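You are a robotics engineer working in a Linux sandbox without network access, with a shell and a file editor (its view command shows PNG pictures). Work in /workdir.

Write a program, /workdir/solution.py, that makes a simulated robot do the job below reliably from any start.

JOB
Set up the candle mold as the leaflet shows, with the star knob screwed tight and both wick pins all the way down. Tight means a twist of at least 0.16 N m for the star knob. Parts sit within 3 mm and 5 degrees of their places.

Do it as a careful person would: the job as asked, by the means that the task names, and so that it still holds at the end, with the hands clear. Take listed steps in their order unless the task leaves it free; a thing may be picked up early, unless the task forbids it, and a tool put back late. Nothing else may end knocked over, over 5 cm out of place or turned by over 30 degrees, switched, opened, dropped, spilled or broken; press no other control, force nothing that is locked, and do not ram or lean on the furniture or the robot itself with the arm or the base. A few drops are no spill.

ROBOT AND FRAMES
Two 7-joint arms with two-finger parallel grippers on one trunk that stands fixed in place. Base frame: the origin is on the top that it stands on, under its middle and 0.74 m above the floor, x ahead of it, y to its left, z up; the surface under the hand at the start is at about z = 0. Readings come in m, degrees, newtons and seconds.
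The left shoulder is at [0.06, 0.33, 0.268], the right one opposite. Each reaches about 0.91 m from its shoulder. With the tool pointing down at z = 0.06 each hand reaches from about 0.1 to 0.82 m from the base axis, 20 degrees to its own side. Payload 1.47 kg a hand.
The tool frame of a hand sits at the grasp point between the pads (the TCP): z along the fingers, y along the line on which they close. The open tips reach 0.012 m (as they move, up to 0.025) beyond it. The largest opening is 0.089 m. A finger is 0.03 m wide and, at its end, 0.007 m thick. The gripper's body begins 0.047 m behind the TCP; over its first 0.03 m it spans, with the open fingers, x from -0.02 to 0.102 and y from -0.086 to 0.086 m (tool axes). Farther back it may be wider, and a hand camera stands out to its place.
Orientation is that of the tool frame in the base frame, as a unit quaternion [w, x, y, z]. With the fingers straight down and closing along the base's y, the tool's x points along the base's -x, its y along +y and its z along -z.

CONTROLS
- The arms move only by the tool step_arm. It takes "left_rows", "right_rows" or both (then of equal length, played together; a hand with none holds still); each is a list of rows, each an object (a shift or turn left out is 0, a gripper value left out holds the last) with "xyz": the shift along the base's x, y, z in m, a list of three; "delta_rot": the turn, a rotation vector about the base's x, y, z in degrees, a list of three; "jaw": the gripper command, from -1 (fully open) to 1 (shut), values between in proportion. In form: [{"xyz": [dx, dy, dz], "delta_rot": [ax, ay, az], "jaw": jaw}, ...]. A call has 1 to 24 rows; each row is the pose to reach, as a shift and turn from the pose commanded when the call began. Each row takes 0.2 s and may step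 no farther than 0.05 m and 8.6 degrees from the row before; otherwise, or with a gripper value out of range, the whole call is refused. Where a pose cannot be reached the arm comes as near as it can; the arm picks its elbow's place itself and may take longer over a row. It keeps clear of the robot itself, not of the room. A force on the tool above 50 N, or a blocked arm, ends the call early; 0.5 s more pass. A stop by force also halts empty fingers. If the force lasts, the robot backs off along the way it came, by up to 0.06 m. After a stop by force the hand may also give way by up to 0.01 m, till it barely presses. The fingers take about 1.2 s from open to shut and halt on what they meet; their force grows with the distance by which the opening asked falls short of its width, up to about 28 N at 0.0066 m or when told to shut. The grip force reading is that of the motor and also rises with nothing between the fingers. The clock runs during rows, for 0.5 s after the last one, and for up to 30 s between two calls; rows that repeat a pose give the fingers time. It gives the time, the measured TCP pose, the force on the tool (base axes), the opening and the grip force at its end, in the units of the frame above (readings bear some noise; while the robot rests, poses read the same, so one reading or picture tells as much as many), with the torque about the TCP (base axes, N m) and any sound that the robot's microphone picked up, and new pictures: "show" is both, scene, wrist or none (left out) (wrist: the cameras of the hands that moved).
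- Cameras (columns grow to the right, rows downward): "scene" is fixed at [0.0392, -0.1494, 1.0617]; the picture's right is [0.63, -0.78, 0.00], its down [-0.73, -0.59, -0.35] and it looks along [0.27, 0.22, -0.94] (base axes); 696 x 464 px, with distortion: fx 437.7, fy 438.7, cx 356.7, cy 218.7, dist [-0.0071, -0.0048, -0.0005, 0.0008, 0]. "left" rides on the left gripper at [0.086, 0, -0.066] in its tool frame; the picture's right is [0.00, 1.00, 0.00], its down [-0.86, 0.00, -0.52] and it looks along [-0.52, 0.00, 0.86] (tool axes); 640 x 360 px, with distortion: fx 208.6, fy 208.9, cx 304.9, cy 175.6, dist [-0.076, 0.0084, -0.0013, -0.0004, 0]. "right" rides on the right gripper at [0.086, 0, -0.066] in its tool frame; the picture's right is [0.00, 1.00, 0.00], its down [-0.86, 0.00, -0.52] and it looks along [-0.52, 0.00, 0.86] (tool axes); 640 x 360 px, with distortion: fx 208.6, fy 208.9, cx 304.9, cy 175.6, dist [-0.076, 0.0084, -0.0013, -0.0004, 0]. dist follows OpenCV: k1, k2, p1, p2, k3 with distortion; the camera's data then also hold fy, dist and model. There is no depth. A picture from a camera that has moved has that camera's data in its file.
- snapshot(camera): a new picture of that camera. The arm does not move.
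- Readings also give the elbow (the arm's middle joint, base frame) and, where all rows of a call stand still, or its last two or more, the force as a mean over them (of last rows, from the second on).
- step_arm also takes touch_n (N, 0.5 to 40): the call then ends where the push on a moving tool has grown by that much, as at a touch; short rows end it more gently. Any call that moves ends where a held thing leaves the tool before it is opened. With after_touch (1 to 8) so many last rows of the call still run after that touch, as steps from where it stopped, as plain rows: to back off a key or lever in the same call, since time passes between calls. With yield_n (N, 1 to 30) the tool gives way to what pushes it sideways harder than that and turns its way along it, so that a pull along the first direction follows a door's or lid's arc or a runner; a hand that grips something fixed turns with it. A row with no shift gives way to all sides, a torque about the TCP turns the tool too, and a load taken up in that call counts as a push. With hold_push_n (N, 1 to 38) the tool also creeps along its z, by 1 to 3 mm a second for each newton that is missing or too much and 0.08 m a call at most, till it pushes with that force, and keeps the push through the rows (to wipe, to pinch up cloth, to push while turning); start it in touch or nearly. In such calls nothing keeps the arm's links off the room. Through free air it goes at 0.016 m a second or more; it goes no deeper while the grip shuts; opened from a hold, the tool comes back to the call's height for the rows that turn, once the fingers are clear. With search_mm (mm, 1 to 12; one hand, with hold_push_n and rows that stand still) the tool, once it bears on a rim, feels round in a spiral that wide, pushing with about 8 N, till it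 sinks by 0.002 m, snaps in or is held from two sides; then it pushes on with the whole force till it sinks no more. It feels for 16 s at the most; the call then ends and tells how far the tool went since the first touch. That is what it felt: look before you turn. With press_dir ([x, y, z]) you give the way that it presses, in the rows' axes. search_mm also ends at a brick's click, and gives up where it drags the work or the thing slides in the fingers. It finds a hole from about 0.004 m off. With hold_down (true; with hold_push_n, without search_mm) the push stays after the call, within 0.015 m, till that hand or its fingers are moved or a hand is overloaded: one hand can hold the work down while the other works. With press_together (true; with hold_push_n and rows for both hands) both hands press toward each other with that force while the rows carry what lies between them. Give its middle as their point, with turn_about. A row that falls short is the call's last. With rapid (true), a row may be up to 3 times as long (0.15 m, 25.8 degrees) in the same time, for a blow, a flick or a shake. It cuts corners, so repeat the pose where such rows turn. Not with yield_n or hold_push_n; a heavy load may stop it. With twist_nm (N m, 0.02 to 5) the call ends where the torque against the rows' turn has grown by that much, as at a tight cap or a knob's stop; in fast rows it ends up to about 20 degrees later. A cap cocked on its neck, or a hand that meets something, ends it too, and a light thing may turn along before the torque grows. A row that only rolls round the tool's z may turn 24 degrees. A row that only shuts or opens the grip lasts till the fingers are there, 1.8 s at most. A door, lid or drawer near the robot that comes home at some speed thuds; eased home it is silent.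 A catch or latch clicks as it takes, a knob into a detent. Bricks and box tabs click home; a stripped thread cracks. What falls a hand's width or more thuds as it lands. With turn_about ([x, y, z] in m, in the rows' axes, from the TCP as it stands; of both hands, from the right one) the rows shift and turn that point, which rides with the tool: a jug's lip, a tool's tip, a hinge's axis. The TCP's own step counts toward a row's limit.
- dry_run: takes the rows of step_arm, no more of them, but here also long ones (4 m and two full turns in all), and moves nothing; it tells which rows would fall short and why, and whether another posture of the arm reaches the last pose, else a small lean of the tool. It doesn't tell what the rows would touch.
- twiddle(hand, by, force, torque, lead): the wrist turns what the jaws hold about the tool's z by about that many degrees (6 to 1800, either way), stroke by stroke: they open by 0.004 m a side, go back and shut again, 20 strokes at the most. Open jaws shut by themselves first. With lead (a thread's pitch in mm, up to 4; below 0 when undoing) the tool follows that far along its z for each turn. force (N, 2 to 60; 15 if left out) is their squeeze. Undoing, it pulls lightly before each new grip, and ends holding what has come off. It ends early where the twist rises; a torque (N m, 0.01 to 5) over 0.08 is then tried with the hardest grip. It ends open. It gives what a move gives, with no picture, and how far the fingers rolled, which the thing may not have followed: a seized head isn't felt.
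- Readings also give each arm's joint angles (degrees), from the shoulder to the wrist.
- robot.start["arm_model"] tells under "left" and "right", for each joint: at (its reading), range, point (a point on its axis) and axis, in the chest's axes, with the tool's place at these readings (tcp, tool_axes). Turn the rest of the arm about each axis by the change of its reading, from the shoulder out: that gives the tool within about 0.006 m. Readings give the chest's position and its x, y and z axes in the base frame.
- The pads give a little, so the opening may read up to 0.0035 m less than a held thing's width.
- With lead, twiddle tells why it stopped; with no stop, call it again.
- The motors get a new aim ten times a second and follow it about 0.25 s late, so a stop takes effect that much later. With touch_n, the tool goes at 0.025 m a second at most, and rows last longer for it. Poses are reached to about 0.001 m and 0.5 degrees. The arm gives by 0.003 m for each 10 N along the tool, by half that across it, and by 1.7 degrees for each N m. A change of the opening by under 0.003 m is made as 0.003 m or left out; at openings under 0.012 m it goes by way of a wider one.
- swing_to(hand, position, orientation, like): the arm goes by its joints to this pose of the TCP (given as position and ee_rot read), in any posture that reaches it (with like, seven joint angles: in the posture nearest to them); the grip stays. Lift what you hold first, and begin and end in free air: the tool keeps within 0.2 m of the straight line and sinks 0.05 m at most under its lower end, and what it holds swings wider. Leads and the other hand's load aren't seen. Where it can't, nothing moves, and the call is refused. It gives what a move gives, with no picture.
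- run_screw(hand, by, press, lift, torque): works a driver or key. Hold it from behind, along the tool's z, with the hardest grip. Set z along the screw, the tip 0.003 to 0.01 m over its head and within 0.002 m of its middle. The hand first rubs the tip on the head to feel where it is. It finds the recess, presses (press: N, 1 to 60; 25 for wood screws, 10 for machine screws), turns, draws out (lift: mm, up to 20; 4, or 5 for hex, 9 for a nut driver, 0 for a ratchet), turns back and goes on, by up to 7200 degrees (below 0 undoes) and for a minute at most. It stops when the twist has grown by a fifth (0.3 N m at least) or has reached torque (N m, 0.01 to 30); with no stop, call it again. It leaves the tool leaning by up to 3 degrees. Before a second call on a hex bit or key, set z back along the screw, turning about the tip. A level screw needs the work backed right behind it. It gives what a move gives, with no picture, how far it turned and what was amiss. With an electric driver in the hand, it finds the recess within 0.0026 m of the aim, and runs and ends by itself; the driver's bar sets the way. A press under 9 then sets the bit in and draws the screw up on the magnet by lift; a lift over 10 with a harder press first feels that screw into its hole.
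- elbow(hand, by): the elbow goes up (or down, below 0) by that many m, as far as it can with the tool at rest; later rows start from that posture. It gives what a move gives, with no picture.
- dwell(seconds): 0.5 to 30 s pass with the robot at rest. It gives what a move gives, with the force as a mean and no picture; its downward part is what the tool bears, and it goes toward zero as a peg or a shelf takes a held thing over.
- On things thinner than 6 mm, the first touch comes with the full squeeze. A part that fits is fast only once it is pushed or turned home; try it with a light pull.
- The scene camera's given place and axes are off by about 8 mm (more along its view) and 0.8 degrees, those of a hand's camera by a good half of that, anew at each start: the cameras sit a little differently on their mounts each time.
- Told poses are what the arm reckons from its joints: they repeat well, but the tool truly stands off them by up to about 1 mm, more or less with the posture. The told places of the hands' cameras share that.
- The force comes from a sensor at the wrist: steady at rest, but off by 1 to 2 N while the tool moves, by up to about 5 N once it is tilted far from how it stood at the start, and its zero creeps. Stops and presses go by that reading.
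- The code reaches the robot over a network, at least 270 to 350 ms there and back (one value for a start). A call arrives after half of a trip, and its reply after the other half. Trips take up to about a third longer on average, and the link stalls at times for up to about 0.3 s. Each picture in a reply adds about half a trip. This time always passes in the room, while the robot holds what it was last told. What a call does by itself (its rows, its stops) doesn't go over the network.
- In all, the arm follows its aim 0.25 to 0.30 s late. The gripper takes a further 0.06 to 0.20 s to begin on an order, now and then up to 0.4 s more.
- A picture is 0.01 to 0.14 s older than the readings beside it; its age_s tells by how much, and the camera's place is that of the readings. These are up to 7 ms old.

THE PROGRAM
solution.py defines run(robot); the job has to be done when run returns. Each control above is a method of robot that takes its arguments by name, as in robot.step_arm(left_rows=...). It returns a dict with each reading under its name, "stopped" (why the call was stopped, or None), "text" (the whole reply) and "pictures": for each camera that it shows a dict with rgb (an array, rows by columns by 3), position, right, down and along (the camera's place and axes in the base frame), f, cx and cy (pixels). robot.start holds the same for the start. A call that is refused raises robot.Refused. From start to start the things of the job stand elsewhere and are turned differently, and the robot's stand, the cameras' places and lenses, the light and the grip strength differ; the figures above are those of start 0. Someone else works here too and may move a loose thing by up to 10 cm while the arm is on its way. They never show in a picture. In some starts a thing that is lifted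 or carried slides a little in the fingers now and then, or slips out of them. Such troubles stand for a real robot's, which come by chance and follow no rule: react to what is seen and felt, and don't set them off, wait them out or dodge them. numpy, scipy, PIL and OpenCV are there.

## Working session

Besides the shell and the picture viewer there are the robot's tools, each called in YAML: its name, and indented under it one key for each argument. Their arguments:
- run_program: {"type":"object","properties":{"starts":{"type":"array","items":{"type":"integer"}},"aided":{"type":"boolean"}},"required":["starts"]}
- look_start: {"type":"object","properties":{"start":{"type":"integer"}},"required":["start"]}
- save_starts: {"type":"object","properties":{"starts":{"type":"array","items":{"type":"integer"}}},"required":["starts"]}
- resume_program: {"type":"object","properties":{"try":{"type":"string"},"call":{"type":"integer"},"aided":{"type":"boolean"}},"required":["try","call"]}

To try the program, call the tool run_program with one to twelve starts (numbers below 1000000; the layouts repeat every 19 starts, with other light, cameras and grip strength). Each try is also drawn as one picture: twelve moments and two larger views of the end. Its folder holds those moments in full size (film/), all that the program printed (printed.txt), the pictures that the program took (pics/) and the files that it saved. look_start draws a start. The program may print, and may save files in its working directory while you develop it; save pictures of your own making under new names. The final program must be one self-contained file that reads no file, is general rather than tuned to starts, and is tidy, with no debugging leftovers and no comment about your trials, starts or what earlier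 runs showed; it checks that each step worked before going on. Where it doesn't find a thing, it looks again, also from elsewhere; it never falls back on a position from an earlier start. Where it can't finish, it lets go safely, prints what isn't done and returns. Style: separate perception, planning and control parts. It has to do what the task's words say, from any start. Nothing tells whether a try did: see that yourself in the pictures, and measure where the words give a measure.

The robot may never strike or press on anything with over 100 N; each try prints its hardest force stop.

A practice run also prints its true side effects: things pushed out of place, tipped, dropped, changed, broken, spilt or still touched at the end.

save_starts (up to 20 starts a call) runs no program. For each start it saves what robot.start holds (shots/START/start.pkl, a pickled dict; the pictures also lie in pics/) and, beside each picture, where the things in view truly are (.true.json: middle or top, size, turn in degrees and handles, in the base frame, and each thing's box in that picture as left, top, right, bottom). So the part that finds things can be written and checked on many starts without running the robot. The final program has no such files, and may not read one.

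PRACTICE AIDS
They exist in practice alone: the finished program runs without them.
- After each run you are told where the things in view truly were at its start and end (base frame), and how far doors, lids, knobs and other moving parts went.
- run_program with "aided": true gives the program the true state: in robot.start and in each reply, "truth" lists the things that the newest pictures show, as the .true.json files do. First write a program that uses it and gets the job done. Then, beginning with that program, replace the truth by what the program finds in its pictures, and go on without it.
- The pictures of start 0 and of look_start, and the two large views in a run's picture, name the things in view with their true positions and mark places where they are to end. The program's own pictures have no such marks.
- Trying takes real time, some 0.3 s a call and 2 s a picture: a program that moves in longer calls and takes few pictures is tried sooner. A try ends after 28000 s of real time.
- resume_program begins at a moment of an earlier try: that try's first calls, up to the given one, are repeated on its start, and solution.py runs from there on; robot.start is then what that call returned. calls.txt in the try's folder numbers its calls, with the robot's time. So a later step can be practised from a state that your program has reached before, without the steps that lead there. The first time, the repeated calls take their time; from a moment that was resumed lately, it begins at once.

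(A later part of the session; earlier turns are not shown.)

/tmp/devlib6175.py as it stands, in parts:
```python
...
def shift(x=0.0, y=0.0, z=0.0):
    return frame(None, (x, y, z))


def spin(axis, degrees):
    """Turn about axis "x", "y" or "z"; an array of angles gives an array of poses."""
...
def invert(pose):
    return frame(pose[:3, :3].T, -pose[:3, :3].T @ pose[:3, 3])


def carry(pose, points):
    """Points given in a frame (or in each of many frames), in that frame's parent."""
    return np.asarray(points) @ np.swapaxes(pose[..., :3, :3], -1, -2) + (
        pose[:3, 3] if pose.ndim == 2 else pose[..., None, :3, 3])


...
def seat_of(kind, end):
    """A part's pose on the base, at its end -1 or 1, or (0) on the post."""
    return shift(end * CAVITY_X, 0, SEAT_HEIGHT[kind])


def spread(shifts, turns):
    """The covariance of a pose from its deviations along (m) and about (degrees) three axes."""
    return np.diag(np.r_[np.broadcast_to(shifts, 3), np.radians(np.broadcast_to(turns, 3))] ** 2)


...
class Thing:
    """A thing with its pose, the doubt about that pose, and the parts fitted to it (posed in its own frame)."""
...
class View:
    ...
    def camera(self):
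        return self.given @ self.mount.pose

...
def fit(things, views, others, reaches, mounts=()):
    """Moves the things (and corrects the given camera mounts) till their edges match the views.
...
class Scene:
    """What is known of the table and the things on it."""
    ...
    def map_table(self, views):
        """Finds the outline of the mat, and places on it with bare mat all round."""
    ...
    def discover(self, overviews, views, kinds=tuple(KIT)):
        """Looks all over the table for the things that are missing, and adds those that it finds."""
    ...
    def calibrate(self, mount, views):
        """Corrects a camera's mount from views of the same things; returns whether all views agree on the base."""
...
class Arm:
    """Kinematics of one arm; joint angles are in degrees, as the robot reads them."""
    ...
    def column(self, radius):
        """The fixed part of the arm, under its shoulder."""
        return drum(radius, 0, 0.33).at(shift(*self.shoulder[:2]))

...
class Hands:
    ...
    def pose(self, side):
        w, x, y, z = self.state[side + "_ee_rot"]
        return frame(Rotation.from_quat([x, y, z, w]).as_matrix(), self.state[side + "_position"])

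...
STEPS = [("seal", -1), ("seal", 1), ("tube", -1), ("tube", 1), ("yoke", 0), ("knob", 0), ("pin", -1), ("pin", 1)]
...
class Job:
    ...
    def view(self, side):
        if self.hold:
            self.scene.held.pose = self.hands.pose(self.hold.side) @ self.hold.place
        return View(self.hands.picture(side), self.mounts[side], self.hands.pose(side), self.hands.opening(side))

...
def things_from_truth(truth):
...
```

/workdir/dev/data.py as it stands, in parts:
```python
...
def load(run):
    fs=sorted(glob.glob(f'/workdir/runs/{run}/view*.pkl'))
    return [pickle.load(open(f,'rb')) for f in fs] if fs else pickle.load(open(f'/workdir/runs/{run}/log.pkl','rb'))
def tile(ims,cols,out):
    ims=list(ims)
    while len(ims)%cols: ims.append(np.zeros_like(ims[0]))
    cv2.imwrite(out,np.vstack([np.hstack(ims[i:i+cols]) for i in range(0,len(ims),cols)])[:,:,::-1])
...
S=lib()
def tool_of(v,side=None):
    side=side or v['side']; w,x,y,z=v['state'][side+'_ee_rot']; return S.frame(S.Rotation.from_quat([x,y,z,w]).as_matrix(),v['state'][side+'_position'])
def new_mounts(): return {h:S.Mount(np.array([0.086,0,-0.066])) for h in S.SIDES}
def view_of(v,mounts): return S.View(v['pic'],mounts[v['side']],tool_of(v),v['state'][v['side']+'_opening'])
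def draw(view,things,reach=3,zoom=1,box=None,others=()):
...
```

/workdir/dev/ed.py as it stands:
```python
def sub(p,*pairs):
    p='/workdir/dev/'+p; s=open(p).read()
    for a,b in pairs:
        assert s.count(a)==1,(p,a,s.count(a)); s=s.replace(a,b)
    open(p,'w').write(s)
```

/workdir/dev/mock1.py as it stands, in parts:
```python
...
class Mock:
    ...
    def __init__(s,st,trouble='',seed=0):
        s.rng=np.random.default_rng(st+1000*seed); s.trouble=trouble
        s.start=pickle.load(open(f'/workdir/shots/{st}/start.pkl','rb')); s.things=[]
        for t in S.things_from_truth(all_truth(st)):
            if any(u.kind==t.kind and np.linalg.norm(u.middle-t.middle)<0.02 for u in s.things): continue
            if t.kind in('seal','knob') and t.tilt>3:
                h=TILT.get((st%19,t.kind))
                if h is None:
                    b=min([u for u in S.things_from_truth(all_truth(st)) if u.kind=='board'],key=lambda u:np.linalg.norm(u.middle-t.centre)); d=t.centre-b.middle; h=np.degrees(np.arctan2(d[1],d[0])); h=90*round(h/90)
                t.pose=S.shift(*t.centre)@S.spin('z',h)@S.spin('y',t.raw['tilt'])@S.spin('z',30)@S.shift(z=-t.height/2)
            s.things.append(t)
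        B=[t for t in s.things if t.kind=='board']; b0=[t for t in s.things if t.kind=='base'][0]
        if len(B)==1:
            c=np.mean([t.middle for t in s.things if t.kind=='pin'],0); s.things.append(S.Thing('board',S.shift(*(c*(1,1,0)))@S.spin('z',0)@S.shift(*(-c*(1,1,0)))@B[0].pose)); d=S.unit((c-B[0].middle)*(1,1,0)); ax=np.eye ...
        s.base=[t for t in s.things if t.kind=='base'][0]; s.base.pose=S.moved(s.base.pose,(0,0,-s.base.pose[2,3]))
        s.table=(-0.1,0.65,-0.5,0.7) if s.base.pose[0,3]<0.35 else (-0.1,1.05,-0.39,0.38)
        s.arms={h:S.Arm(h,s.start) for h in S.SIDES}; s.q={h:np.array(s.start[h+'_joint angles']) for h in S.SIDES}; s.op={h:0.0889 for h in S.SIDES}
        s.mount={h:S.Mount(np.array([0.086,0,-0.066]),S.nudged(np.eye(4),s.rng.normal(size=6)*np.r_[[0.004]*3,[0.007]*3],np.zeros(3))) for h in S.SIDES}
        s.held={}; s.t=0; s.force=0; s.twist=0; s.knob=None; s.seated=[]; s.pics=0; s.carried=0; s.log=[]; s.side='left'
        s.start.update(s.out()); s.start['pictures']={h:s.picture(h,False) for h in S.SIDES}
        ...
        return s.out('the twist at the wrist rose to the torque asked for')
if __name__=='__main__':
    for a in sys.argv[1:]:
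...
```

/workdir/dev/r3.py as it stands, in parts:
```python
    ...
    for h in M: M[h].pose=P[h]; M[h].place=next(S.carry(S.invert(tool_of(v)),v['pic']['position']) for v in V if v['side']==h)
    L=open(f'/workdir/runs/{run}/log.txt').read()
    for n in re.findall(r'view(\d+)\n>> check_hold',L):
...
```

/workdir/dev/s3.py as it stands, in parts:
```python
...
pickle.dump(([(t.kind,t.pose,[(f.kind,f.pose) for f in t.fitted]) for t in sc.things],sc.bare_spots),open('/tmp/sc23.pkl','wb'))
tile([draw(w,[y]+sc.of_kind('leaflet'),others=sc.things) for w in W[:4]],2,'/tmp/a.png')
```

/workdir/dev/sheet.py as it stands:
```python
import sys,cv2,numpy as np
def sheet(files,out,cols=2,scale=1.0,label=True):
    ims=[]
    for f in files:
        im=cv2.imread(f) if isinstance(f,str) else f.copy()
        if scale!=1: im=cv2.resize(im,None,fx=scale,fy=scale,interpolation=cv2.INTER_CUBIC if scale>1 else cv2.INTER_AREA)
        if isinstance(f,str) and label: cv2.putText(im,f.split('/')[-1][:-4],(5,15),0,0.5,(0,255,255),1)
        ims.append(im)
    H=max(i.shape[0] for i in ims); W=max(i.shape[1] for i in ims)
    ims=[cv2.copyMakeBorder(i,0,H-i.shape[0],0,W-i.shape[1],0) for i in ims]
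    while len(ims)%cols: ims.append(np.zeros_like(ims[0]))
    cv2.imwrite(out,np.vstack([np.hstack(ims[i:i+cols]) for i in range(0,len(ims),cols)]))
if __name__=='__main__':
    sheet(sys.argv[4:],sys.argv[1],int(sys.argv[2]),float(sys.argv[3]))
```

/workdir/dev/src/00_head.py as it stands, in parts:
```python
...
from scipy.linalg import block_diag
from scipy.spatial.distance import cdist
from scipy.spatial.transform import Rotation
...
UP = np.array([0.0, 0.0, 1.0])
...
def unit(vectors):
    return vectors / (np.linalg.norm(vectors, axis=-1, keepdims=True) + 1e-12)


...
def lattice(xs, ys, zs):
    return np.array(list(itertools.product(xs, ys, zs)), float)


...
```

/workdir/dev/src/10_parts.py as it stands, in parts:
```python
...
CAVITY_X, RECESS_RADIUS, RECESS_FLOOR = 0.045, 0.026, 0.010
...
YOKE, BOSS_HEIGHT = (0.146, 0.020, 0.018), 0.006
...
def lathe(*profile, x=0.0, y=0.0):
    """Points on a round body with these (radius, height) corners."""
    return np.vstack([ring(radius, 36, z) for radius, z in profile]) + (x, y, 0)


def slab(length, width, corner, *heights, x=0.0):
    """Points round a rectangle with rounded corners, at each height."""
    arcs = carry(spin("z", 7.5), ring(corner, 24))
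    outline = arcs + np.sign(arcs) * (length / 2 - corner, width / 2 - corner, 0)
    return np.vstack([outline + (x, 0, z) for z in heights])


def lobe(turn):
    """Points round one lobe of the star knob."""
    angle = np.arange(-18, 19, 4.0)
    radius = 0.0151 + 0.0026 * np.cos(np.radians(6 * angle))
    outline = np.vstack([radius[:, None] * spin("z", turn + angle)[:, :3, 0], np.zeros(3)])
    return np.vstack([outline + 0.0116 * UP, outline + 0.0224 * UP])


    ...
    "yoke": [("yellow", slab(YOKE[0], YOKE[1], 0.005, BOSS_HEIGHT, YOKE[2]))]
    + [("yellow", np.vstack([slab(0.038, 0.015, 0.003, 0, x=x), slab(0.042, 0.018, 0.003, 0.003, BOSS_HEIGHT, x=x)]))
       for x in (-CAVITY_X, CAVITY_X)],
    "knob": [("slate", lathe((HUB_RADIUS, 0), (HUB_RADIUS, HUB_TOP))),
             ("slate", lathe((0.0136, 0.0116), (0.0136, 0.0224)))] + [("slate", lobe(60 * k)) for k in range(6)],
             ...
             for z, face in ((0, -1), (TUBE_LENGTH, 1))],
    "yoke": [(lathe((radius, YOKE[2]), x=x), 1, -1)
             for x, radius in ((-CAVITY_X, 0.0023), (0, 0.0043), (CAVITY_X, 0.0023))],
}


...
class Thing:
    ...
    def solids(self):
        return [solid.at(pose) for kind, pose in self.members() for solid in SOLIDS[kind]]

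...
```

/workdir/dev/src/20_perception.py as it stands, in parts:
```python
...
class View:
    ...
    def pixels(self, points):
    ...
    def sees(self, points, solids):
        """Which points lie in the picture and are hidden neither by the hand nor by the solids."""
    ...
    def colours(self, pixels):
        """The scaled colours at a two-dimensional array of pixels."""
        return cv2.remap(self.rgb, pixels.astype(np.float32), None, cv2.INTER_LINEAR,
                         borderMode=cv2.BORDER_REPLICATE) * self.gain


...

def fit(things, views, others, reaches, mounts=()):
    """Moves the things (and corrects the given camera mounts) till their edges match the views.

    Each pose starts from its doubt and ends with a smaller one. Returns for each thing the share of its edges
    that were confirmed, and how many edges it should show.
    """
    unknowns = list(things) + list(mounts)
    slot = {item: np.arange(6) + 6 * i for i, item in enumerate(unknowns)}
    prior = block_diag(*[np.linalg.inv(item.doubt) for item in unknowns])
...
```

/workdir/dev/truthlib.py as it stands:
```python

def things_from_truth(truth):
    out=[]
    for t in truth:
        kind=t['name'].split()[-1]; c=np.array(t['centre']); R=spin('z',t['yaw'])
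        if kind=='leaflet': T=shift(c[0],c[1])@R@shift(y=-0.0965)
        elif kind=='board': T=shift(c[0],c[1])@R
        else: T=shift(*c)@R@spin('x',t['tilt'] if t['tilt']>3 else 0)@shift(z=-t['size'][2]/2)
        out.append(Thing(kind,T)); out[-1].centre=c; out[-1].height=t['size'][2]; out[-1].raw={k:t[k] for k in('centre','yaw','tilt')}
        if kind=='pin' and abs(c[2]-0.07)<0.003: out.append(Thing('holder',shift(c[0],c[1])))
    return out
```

```bash
cd /workdir/runs/015_start23; sed -n '/<< survey/,$p' log.txt | cut -c1-200 | grep -v "^>> \(look_at\|check_hold\|sight\|lower\|fetch\)" | head -110; cd /workdir/dev; cat > s5.py <<'E'
from data import *
V=load(sys.argv[1]); tile([cv2.putText(V[int(i)-1]['pic']['rgb'].copy(),i,(5,20),0,0.7,(255,0,0),2) for i in sys.argv[2:]],2,'/tmp/a.png')
E
```

```text
<< survey [('leaflet', [552.0, 101.0, 0.0], 0), ('base', [480.0, -55.0, -1.0], 0), ('board', [725.0, -40.0, -0.0], 0), ('board', [275.0, -41.0, 0.0], 0), ('yoke', [286.0, 239.0, -0.0], 0), ('pin', [68
<< fetch 16
>> take ('yo:r-10', 2.9)
   c28 t308 step_ r 1x jaw=0.15  -> [499.7, -77.3, 200.1] F[-0.1, -0.1, 0.2] Tz0.01 op38.0/0 
   c29 t310 swing r   -> [219.2, 103.3, 174.6] F[-0.3, 0.7, 0.0] Tz0.0 op38.0/0 
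   c30 view11
!! look_at Moved things at the yoke are not as they were
!! take Moved things at the yoke are not as they were
<< fetch 24
>> take ('yo:r-180*', 8.2)
   c31 t319 swing r   -> [232.5, 111.2, 174.9] F[-0.5, -0.1, 0.5] Tz0.01 op38.0/0 
   c32 view12
<< look_at ('yoke', ([-1.2, 0.1, 0.7], 173.0, 179, 1.1), 0.9)
   c33 t322 step_ r 5x xyz=[54.9, 139.6, -104.3]  -> [287.8, 251.1, 72.6] F[-0.3, 0.0, 0.4] Tz-0.01 op38.0/0 
   c34 view13
<< look_at ('yoke', ([-0.5, 0.3, 0.0], 173.0, 179, 0.4), 0.57)
   c35 t327 step_ r 6x xyz=[0.2, -5.0, -39.8] delta_rot=[-0.59, -0.36, -0.65] {'touch_n': 5} -> [287.7, 246.1, 31.5] F[-0.3, 0.1, 0.4] Tz-0.01 op38.0/0 
   c36 t329 step_ r 1x jaw=1.0  -> [287.7, 246.0, 30.9] F[-0.2, 0.2, 0.2] Tz0.0 op20.5/28 
   c37 t331 step_ r 6x xyz=[-54.9, -139.6, 144.5] delta_rot=[0.59, 0.36, 0.65]  -> [232.4, 105.6, 175.5] F[-0.1, -0.1, -1.0] Tz-0.02 op20.5/28 
   c38 view14
<< check_hold (([-0.9, -0.0, 1.5], 173.1, 179, -0.2), [0.38, 0.41, 0.37, 0.33])
>> deliver 
>> set_down 
   c39 t336 swing r   -> [459.8, -221.4, 174.8] F[-0.1, 0.4, -1.1] Tz0.01 op20.5/28 
   c40 view15
<< check_hold (([-0.1, -0.6, 1.7], 173.4, 179, 0.1), [0.78, 0.7, 0.62, 0.53])
   c41 t338 step_ r 4x xyz=[0.3, 0.3, -138.4] delta_rot=[0.05, 0.01, -0.25]  -> [459.8, -220.8, 35.9] F[-0.2, 0.3, -1.0] Tz0.01 op20.5/28 
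   c42 t341 step_ r 12x xyz=[0.0, 0.0, -12.0] {'touch_n': 3} -> [460.0, -220.8, 29.2] F[-0.3, 0.3, 0.6] Tz0.0 op20.5/28 stopped in row 11 (right hand): the force on the tool changed by as much as was 
   c43 t342 step_ r 1x jaw=0.15  -> [460.0, -220.8, 29.1] F[-0.1, 0.2, 0.3] Tz0.01 op37.5/0 
   c44 t344 step_ r 2x xyz=[-2.8, -3.4, 39.8]  -> [456.5, -224.3, 68.7] F[-0.1, 0.3, -0.1] Tz0.0 op37.5/0 
   c45 view16
   c46 t346 step_ r 3x xyz=[-0.8, -0.5, 106.1] delta_rot=[-0.08, -0.13, 0.37]  -> [455.8, -225.2, 175.7] F[0.0, 0.2, 0.0] Tz0.0 op37.5/0 
<< fetch 35
>> take ('yo:r-120*', 15.6)
   c47 t361 swing r   -> [531.3, -292.3, 175.1] F[1.0, -1.3, -0.7] Tz0.02 op37.5/0 
   c48 view17
!! look_at Moved things at the yoke are not as they were
!! take Moved things at the yoke are not as they were
<< fetch 37
>> take ('yo:r0', 2.4)
   c49 t365 swing r   -> [460.8, -218.7, 175.0] F[-0.1, 0.0, 0.3] Tz0.01 op37.5/0 
   c50 view18
<< look_at ('yoke', ([-0.4, 0.7, 0.0], 0.0, 180, 0.6), 0.74)
   c51 t368 step_ r 3x xyz=[0.0, 0.0, -106.0]  -> [460.0, -219.0, 69.1] F[0.0, 0.3, 0.3] Tz0.0 op37.5/0 
   c52 view19
<< look_at ('yoke', ([-0.5, 0.9, 0.4], 0.1, 180, 0.7), 0.45)
   c53 t371 step_ r 6x xyz=[-0.1, 1.2, -39.6] delta_rot=[-0.05, -0.05, 0.09] {'touch_n': 5} -> [460.7, -217.8, 29.9] F[-0.1, 0.0, 0.4] Tz0.01 op37.5/0 
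   c54 t373 step_ r 1x jaw=1.0  -> [460.4, -217.9, 29.9] F[-0.3, 0.1, 0.4] Tz0.01 op20.0/28 
   c55 t375 step_ r 5x xyz=[0.0, 0.0, 146.0] delta_rot=[0.05, 0.05, -0.09]  -> [460.1, -217.9, 175.8] F[0.0, 0.1, -0.9] Tz0.01 op20.0/28 
   c56 view20
<< check_hold (([-1.2, -0.2, -3.2], 0.2, 180, 0.3), [0.32, 0.43, 0.39, 0.32])
>> deliver 
   c57 t377 swing r   -> [480.3, -52.3, 179.1] F[-0.1, 0.2, -0.6] Tz0.0 op20.0/27 
>> insert 
   c58 view21
<< check_hold (([-1.0, 0.3, -4.7], 0.3, 180, 0.3), [0.4, 0.44, 0.39, 0.34])
<< look_at ('base', ([-0.4, -1.0, 0.2], 0.0, 0, 0.2), 0.7)
<< sight ([479.8, -54.7, 133.8], [-0.1, -0.4, 34.8])
   c59 t379 step_ r 2x xyz=[-0.5, -1.6, -16.0] delta_rot=[-0.05, 0.06, 0.04]  -> [480.2, -54.5, 163.3] F[-0.3, 0.0, -0.7] Tz0.02 op20.0/28 
   c60 view22
<< check_hold (([0.0, -0.6, -4.5], 0.3, 180, 0.2), [0.51, 0.45, 0.41, 0.36])
<< look_at ('base', ([0.9, -1.0, 0.3], 0.1, 0, 0.2), 0.69)
<< sight ([481.1, -54.8, 133.9], [-0.1, -0.2, 34.8])
   c61 t380 step_ r 1x xyz=[1.2, -0.1, -6.9] delta_rot=[0.01, 0.0, -0.16]  -> [481.4, -54.7, 156.3] F[-0.2, 0.2, -0.8] Tz0.01 op20.0/28 
   c62 t382 step_ r 19x xyz=[0.0, 0.0, -24.4] {'touch_n': 3} -> [480.7, -54.2, 151.8] F[-0.3, 0.1, -0.9] Tz0.02 op20.0/28 stopped in row 6 (right hand): the force on the tool changed by as much as was
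   c63 t384 step_ r 3x xyz=[0.0, 0.0, 0.0] {'hold_push_n': 5} -> [480.8, -54.1, 146.5] F[-2.5, 1.2, 0.0] Tz0.01 op20.0/28 
   c64 t387 step_ r 15x xyz=[0.0, 0.0, -14.6] {'touch_n': 3} -> [480.7, -54.6, 138.5] F[-0.9, 0.3, -1.1] Tz0.02 op20.0/28 stopped in row 10 (right hand): the force on the tool changed by as much as wa
   c65 t388 step_ r 3x xyz=[0.0, 0.0, 0.0] {'hold_push_n': 5} -> [480.8, -53.9, 135.9] F[-4.8, -1.1, 6.1] Tz0.02 op20.0/28 
   c66 t390 step_ r 5x xyz=[0.0, 0.0, -4.0] {'touch_n': 3} -> [480.6, -54.3, 135.2] F[-0.7, 0.0, -0.9] Tz0.02 op20.0/28 stopped in row 4 (right hand): the force on the tool changed by as much as was a
   c67 t391 step_ r 3x xyz=[0.0, 0.0, 0.0] {'hold_push_n': 5} -> [480.8, -54.1, 134.7] F[-5.5, -1.1, 5.6] Tz0.03 op20.0/28 
<< lower 0.8
   c68 t393 step_ r 1x jaw=0.15  -> [480.8, -54.1, 134.8] F[-0.2, 0.1, 0.2] Tz0.02 op37.5/0 
   c69 t394 step_ r 3x xyz=[0.4, -0.1, 40.0]  -> [481.6, -54.9, 172.3] F[-0.1, 0.1, 0.1] Tz0.0 op37.5/0 
   c70 view23
report yoke 0.55 [-1.4, -0.2, 0.2] 0.3
   c71 t396 step_ r 1x xyz=[-1.1, 1.8, 17.5] delta_rot=[-0.07, -0.35, 0.13]  -> [480.5, -52.8, 189.0] F[-0.2, 0.2, 0.1] Tz0.01 op37.5/0 
   c72 t399 swing r   -> [461.8, -416.8, 426.0] F[-0.1, 0.1, 0.2] Tz0.01 op37.5/0 
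   c73 t401 swing r   -> [199.3, -600.6, 399.4] F[-0.2, 0.1, -0.1] Tz0.01 op37.5/0 
```

```bash
cd /workdir/dev; python3 s5.py 015_start23 12 13 16 17 18 19 20 22
```

```text
(no output)
```

View /tmp/a.png

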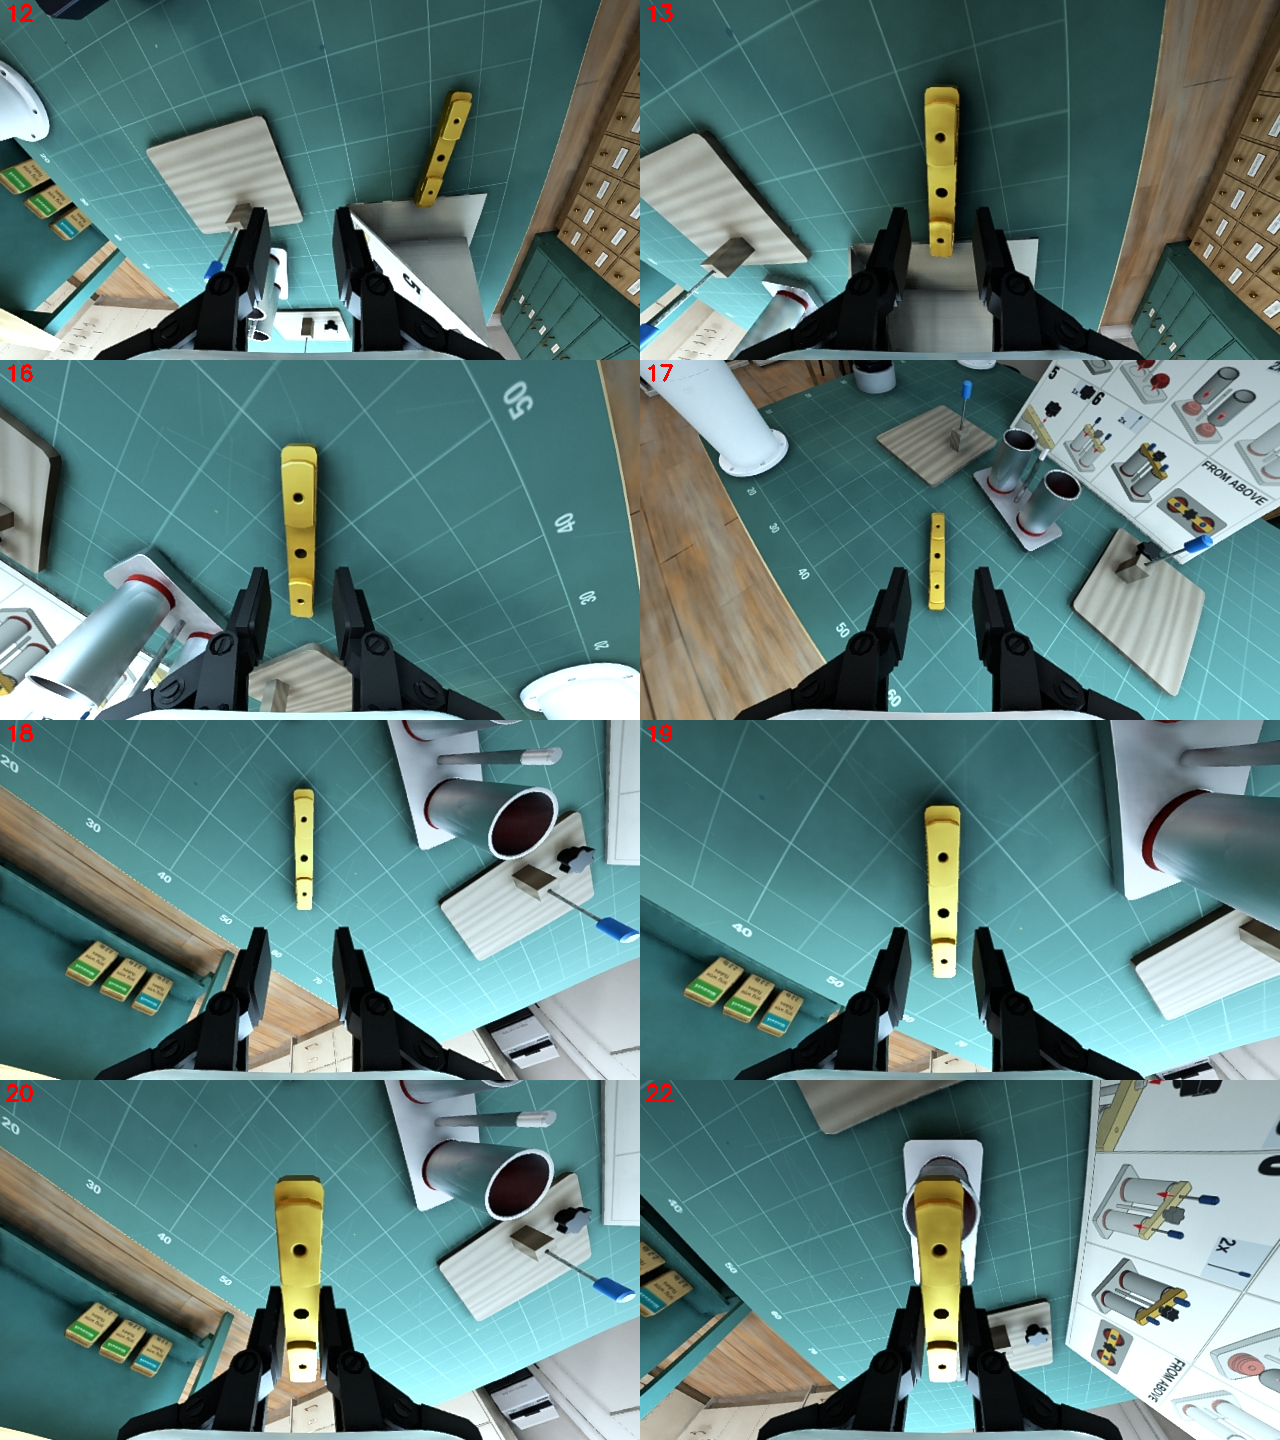

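```bash
cd /workdir/dev; cat > s6.py <<'E'
from data import *
import re,os
def calib(run,fitted=0):
    V=load(run); st=int(run.split('start')[1]); start=pickle.load(open(f'/workdir/shots/{st}/start.pkl','rb')); M=new_mounts()
    for h in S.SIDES: M[h].place=next(S.carry(S.invert(tool_of(v)),v['pic']['position']) for v in V if v['side']==h)
    W=[view_of(v,M) for v in V]; f=f'/tmp/cal_{run}.pkl'
    if not os.path.exists(f):
        L=open(f'/workdir/runs/{run}/log.txt').read(); n=len(re.findall(r'view\d+',L[:L.index('<< survey')]))
        sc=S.Scene([S.Arm(h,start).column(0.065) for h in S.SIDES]); sc.last_fitted=[S.Thing(k,S.seat_of(k,e)) for k,e in S.STEPS[:fitted]]
        ov=W[:4]; sc.map_table(ov); sc.discover(ov,ov,("leaflet","base","board","seal","yoke"))
        for h in S.SIDES: sc.calibrate(M[h],[w for w in W[:n] if w.mount is M[h]])
        pickle.dump({h:M[h].pose for h in S.SIDES},open(f,'wb'))
    for h,p in pickle.load(open(f,'rb')).items(): M[h].pose=p
    return V,W
if __name__=='__main__':
  ims=[]
  for run,fitted in (('015_start23',4),('012_start19',0),('012_start21',0),('012_start24',0),('012_start32',0)):
    V,W=calib(run,fitted); out=[]
    for i,(v,w) in enumerate(zip(V,W)):
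        t=[t for t in v['truth'] if t['name']=='mold yoke']
        if not t or t[0]['centre'][2]>0.03 or np.linalg.norm(w.camera[:3,3]-t[0]['centre'])>0.36: continue
        t=t[0]; res=[]; oth=[x for x in S.things_from_truth(v['truth']) if x.kind!='yoke']
        for roll in (0,180,90,270):
            g=S.Thing('yoke',S.shift(*t['centre'])@S.spin('z',t['yaw'])@S.spin('x',roll)@S.shift(z=-0.009),S.spread((0.004,0.004,0.0005),(0.5,0.5,3)))
            (share,shown),=S.fit([g],[w],oth,(6,3,2)); res.append(round(float(share),2))
            if fitted and i in(15,17,18) and roll in(0,180): ims.append(draw(w,[g],2,4,(g.middle,40,100)))
        if shown>60: out.append(f'{i+1}:{res}')
    print(run,' '.join(out))
  tile(ims,6,'/tmp/a.png')
E
OMP_NUM_THREADS=1 python3 s6.py
```

```text
015_start23 11:[0.63, 0.85, 0.67, 0.55] 12:[0.68, 0.81, 0.6, 0.56] 13:[0.57, 0.65, 0.48, 0.38] 16:[0.68, 0.85, 0.57, 0.47] 17:[0.84, 0.85, 0.59, 0.51] 18:[0.74, 0.75, 0.44, 0.45] 19:[0.46, 0.52, 0.3, 0.34]
012_start19 6:[0.9, 0.75, 0.59, 0.73] 8:[0.98, 0.93, 0.62, 0.74] 10:[0.95, 0.78, 0.58, 0.82] 17:[0.9, 0.69, 0.51, 0.86] 18:[0.86, 0.45, 0.56, 0.77] 19:[0.9, 0.65, 0.51, 0.84] 24:[0.84, 0.75, 0.58, 0.43] 25:[0.72, 0.61, 0.57, 0.38] 26:[0.78, 0.79, 0.49, 0.39] 38:[0.9, 0.84, 0.51, 0.54] 39:[0.66, 0.52, 0.27, 0.29]
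012_start21 5:[0.98, 0.76, 0.6, 0.84] 7:[0.93, 0.94, 0.6, 0.8] 11:[0.91, 0.68, 0.57, 0.92] 23:[0.93, 0.76, 0.52, 0.84] 24:[0.84, 0.5, 0.45, 0.85] 25:[0.96, 0.82, 0.65, 0.91] 35:[0.9, 0.81, 0.53, 0.48] 36:[0.9, 0.67, 0.46, 0.52]
012_start24 5:[0.89, 0.79, 0.58, 0.72] 7:[0.9, 0.72, 0.53, 0.8] 9:[0.94, 0.79, 0.44, 0.83] 29:[0.92, 0.81, 0.61, 0.67] 30:[0.81, 0.73, 0.57, 0.61] 31:[0.92, 0.84, 0.55, 0.57] 35:[0.89, 0.87, 0.52, 0.45] 36:[0.78, 0.53, 0.5, 0.44]
012_start32 5:[0.93, 0.75, 0.55, 0.83] 7:[0.92, 0.84, 0.58, 0.78] 17:[0.89, 0.64, 0.57, 0.9] 23:[0.94, 0.75, 0.55, 0.83] 24:[0.83, 0.55, 0.43, 0.85] 25:[0.96, 0.77, 0.54, 0.87] 34:[0.92, 0.71, 0.54, 0.76] 35:[0.91, 0.82, 0.53, 0.5] 36:[0.92, 0.64, 0.48, 0.43]
```

View /tmp/a.png

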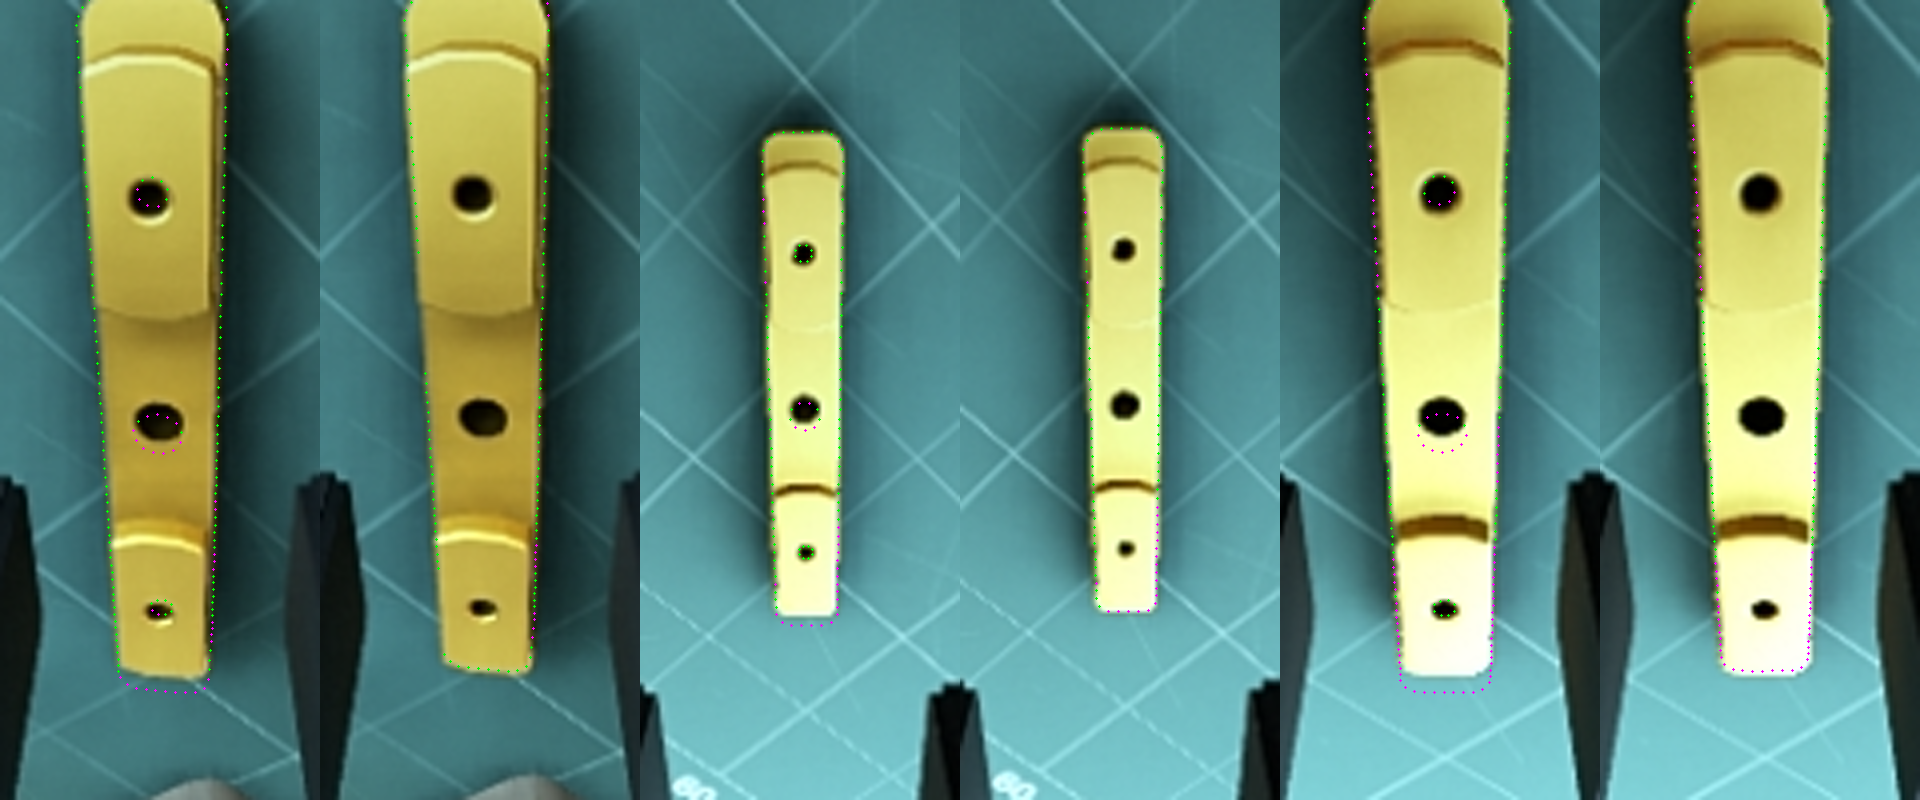

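```bash
cd /workdir/dev; python3 - <<'E'
from ed import sub
sub('src/10_parts.py',
('''    + [("yellow", np.vstack([slab(0.038, 0.015, 0.003, 0, x=x), slab(0.042, 0.018, 0.003, 0.003, BOSS_HEIGHT, x=x)]))
       for x in (-CAVITY_X, CAVITY_X)],
''','''    + [("yellow", boss(x)) for x in (-CAVITY_X, CAVITY_X)],
'''),
('''def lobe(turn):''','''def boss(x):
    """Points on one of the yoke's bosses: a chamfered disc with flat sides."""
    points = lathe((0.0198, 0), (0.0215, 0.002), (0.0215, BOSS_HEIGHT), x=x)
    half_width = np.where(points[:, 2] > 0, 0.0095, 0.008)
    points[:, 1] = np.clip(points[:, 1], -half_width, half_width)
    return points


def lobe(turn):'''),
('''    "yoke": [(lathe((radius, YOKE[2]), x=x), 1, -1)
             for x, radius in ((-CAVITY_X, 0.0023), (0, 0.0043), (CAVITY_X, 0.0023))],
}
''','''    "yoke": [(lathe((radius, z), x=x), face, -1)
             for x, radius, bottom in ((-CAVITY_X, 0.0023, 0), (0, 0.0043, BOSS_HEIGHT), (CAVITY_X, 0.0023, 0))
             for z, face in ((bottom, -1), (YOKE[2], 1))],
}

# Lines along faces that no step or hole crosses: (points, the face's normal).
PLAIN = {"yoke": [(lattice(np.arange(-0.069, 0.0695, 0.001), (y,), (z,)), normal) for side in (-1, 1)
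                  for y, z, normal in ((0.0065 * side, YOKE[2], UP), (YOKE[1] / 2 * side, 0.012, (0, side, 0)))]}
'''))
sub('src/00_head.py',('from scipy.spatial.distance','from scipy.ndimage import median_filter, minimum_filter\nfrom scipy.spatial.distance'))
sub('src/20_perception.py',
('''def fit(things,''','''def stripes(view, thing, solids):
    """How strongly narrow stripes cross the faces of a thing that should be plain, as a share of their brightness."""
    strongest = 0.0
    for line, normal in PLAIN.get(thing.kind, []):
        points = carry(thing.pose, line)
        facing = unit(view.camera[:3, 3] - points) @ thing.pose[:3, :3] @ normal > 0.5
        light = view.colours(view.pixels(points)[None])[0].sum(1) + 0.1
        contrast = np.abs(light / median_filter(light, 15) - 1)
        strongest = max(strongest, (contrast * minimum_filter(facing & view.sees(points, solids), 11)).max())
    return strongest


def fit(things,'''))
sub('s6.py',("res.append(round(float(share),2))","res.append(f'{share*100:.0f}/{S.stripes(w,g,[s for o in oth for s in o.solids()])*100:.0f}')"),("out.append(f'{i+1}:{res}')","out.append(f'{i+1}:['+' '.join(res)+']')"),
("('012_start32',0))","('012_start32',0),('012_start22',0),('012_start26',0),('012_start35',0),('012_start37',0))"))
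E
OMP_NUM_THREADS=1 python3 s6.py
```

```text
015_start23 11:[61/55 89/7 67/93 48/49] 12:[65/41 88/0 64/85 49/29] 13:[54/34 69/0 47/87 38/97] 16:[66/42 87/0 57/88 50/84] 17:[87/26 91/0 58/46 51/80] 18:[74/62 86/0 42/79 45/81] 19:[46/70 63/0 29/79 34/94]
012_start19 6:[91/4 62/0 61/63 70/28] 8:[98/3 76/0 62/80 76/60] 10:[94/6 70/0 58/80 72/51] 17:[94/3 52/0 49/67 69/42] 18:[89/6 45/8 47/110 66/0] 19:[92/4 54/0 48/47 65/3] 24:[85/2 64/0 56/38 43/90] 25:[79/4 66/0 57/55 38/93] 26:[81/2 72/0 50/29 41/81] 38:[91/3 81/0 52/95 55/75] 39:[66/3 54/0 29/90 28/72]
012_start21 5:[97/1 69/0 60/88 80/6] 7:[96/4 76/0 61/82 81/62] 11:[95/4 61/6 53/58 71/49] 22:[92/2 56/0 37/2 65/1] 23:[93/7 67/0 53/96 69/59] 24:[93/4 54/6 43/96 71/77] 25:[95/4 80/0 62/87 75/64] 35:[90/3 79/0 52/69 48/82] 36:[90/4 51/0 44/79 52/71]
012_start24 5:[92/3 63/0 61/71 74/25] 7:[90/3 67/0 53/71 70/24] 9:[94/5 78/0 45/86 71/51] 17:[90/10 63/10 53/68 64/27] 29:[91/4 77/0 62/89 67/35] 30:[88/3 69/0 55/93 61/37] 31:[91/2 86/0 56/48 57/32] 35:[89/3 82/0 52/53 45/60] 36:[78/5 46/0 48/54 42/50]
012_start32 5:[94/2 68/0 54/88 80/4] 7:[95/4 72/0 57/71 79/62] 17:[93/8 56/7 52/83 70/58] 18:[94/8 48/9 61/15 74/0] 23:[91/4 66/0 53/95 68/55] 24:[92/6 54/5 41/96 70/69] 25:[96/6 78/0 56/92 72/52] 34:[90/5 57/0 55/85 62/60] 35:[91/3 78/0 52/87 49/83] 36:[92/3 50/0 48/83 40/76]
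012_start22 17:[95/9 59/10 55/67 70/49] 18:[89/10 45/10 56/24 70/0] 23:[94/5 68/0 62/82 64/66] 24:[86/4 56/4 39/92 71/74] 25:[92/3 74/0 61/87 71/70] 35:[90/2 77/0 48/64 47/73] 36:[68/3 50/0 33/58 29/93]
012_start26 6:[91/3 68/0 62/54 76/19] 8:[92/2 66/0 58/62 74/29] 10:[89/5 63/0 50/70 68/25] 17:[84/5 44/6 49/53 67/19] 18:[75/8 38/3 32/54 41/0] 19:[89/6 46/7 48/31 66/2] 25:[87/2 62/0 56/75 74/31] 26:[92/2 63/0 51/60 53/1] 27:[90/1 57/0 41/73 68/52] 32:[87/1 58/0 51/8 48/26] 33:[90/1 63/0 52/16 54/47] 34:[73/2 58/0 38/86 45/24] 35:[56/2 48/0 35/91 30/27] 36:[81/1 72/0 38/79 52/20] 37:[90/5 66/0 59/59 68/25] 38:[87/1 69/0 51/62 67/30] 39:[93/1 69/0 54/67 66/28] 40:[85/1 69/0 43/27 44/30] 41:[65/2 43/0 41/38 24/77]
012_start35 7:[94/4 66/0 52/92 72/79] 16:[90/2 47/0 39/0 60/1] 17:[93/5 62/5 57/71 67/52] 18:[87/3 42/11 52/18 63/0] 29:[88/4 79/0 58/94 66/58] 30:[92/2 78/0 58/75 72/3] 35:[83/3 66/0 46/27 41/22] 36:[74/3 49/0 45/39 37/30]
012_start37 6:[91/3 68/0 58/76 73/30] 8:[96/4 72/0 58/79 79/61] 10:[94/5 69/0 57/76 71/51] 17:[92/7 52/9 47/76 68/44] 18:[80/5 41/8 42/70 53/0] 19:[88/4 53/10 49/29 64/3] 26:[91/4 71/0 60/70 76/36] 27:[87/5 63/0 58/72 70/41] 28:[87/3 61/0 61/80 75/31] 29:[72/2 59/0 35/95 44/35] 30:[58/3 44/0 34/94 32/37] 31:[89/3 78/0 45/88 63/45] 35:[93/3 84/0 49/88 52/81] 36:[77/4 54/0 41/76 28/97]
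```

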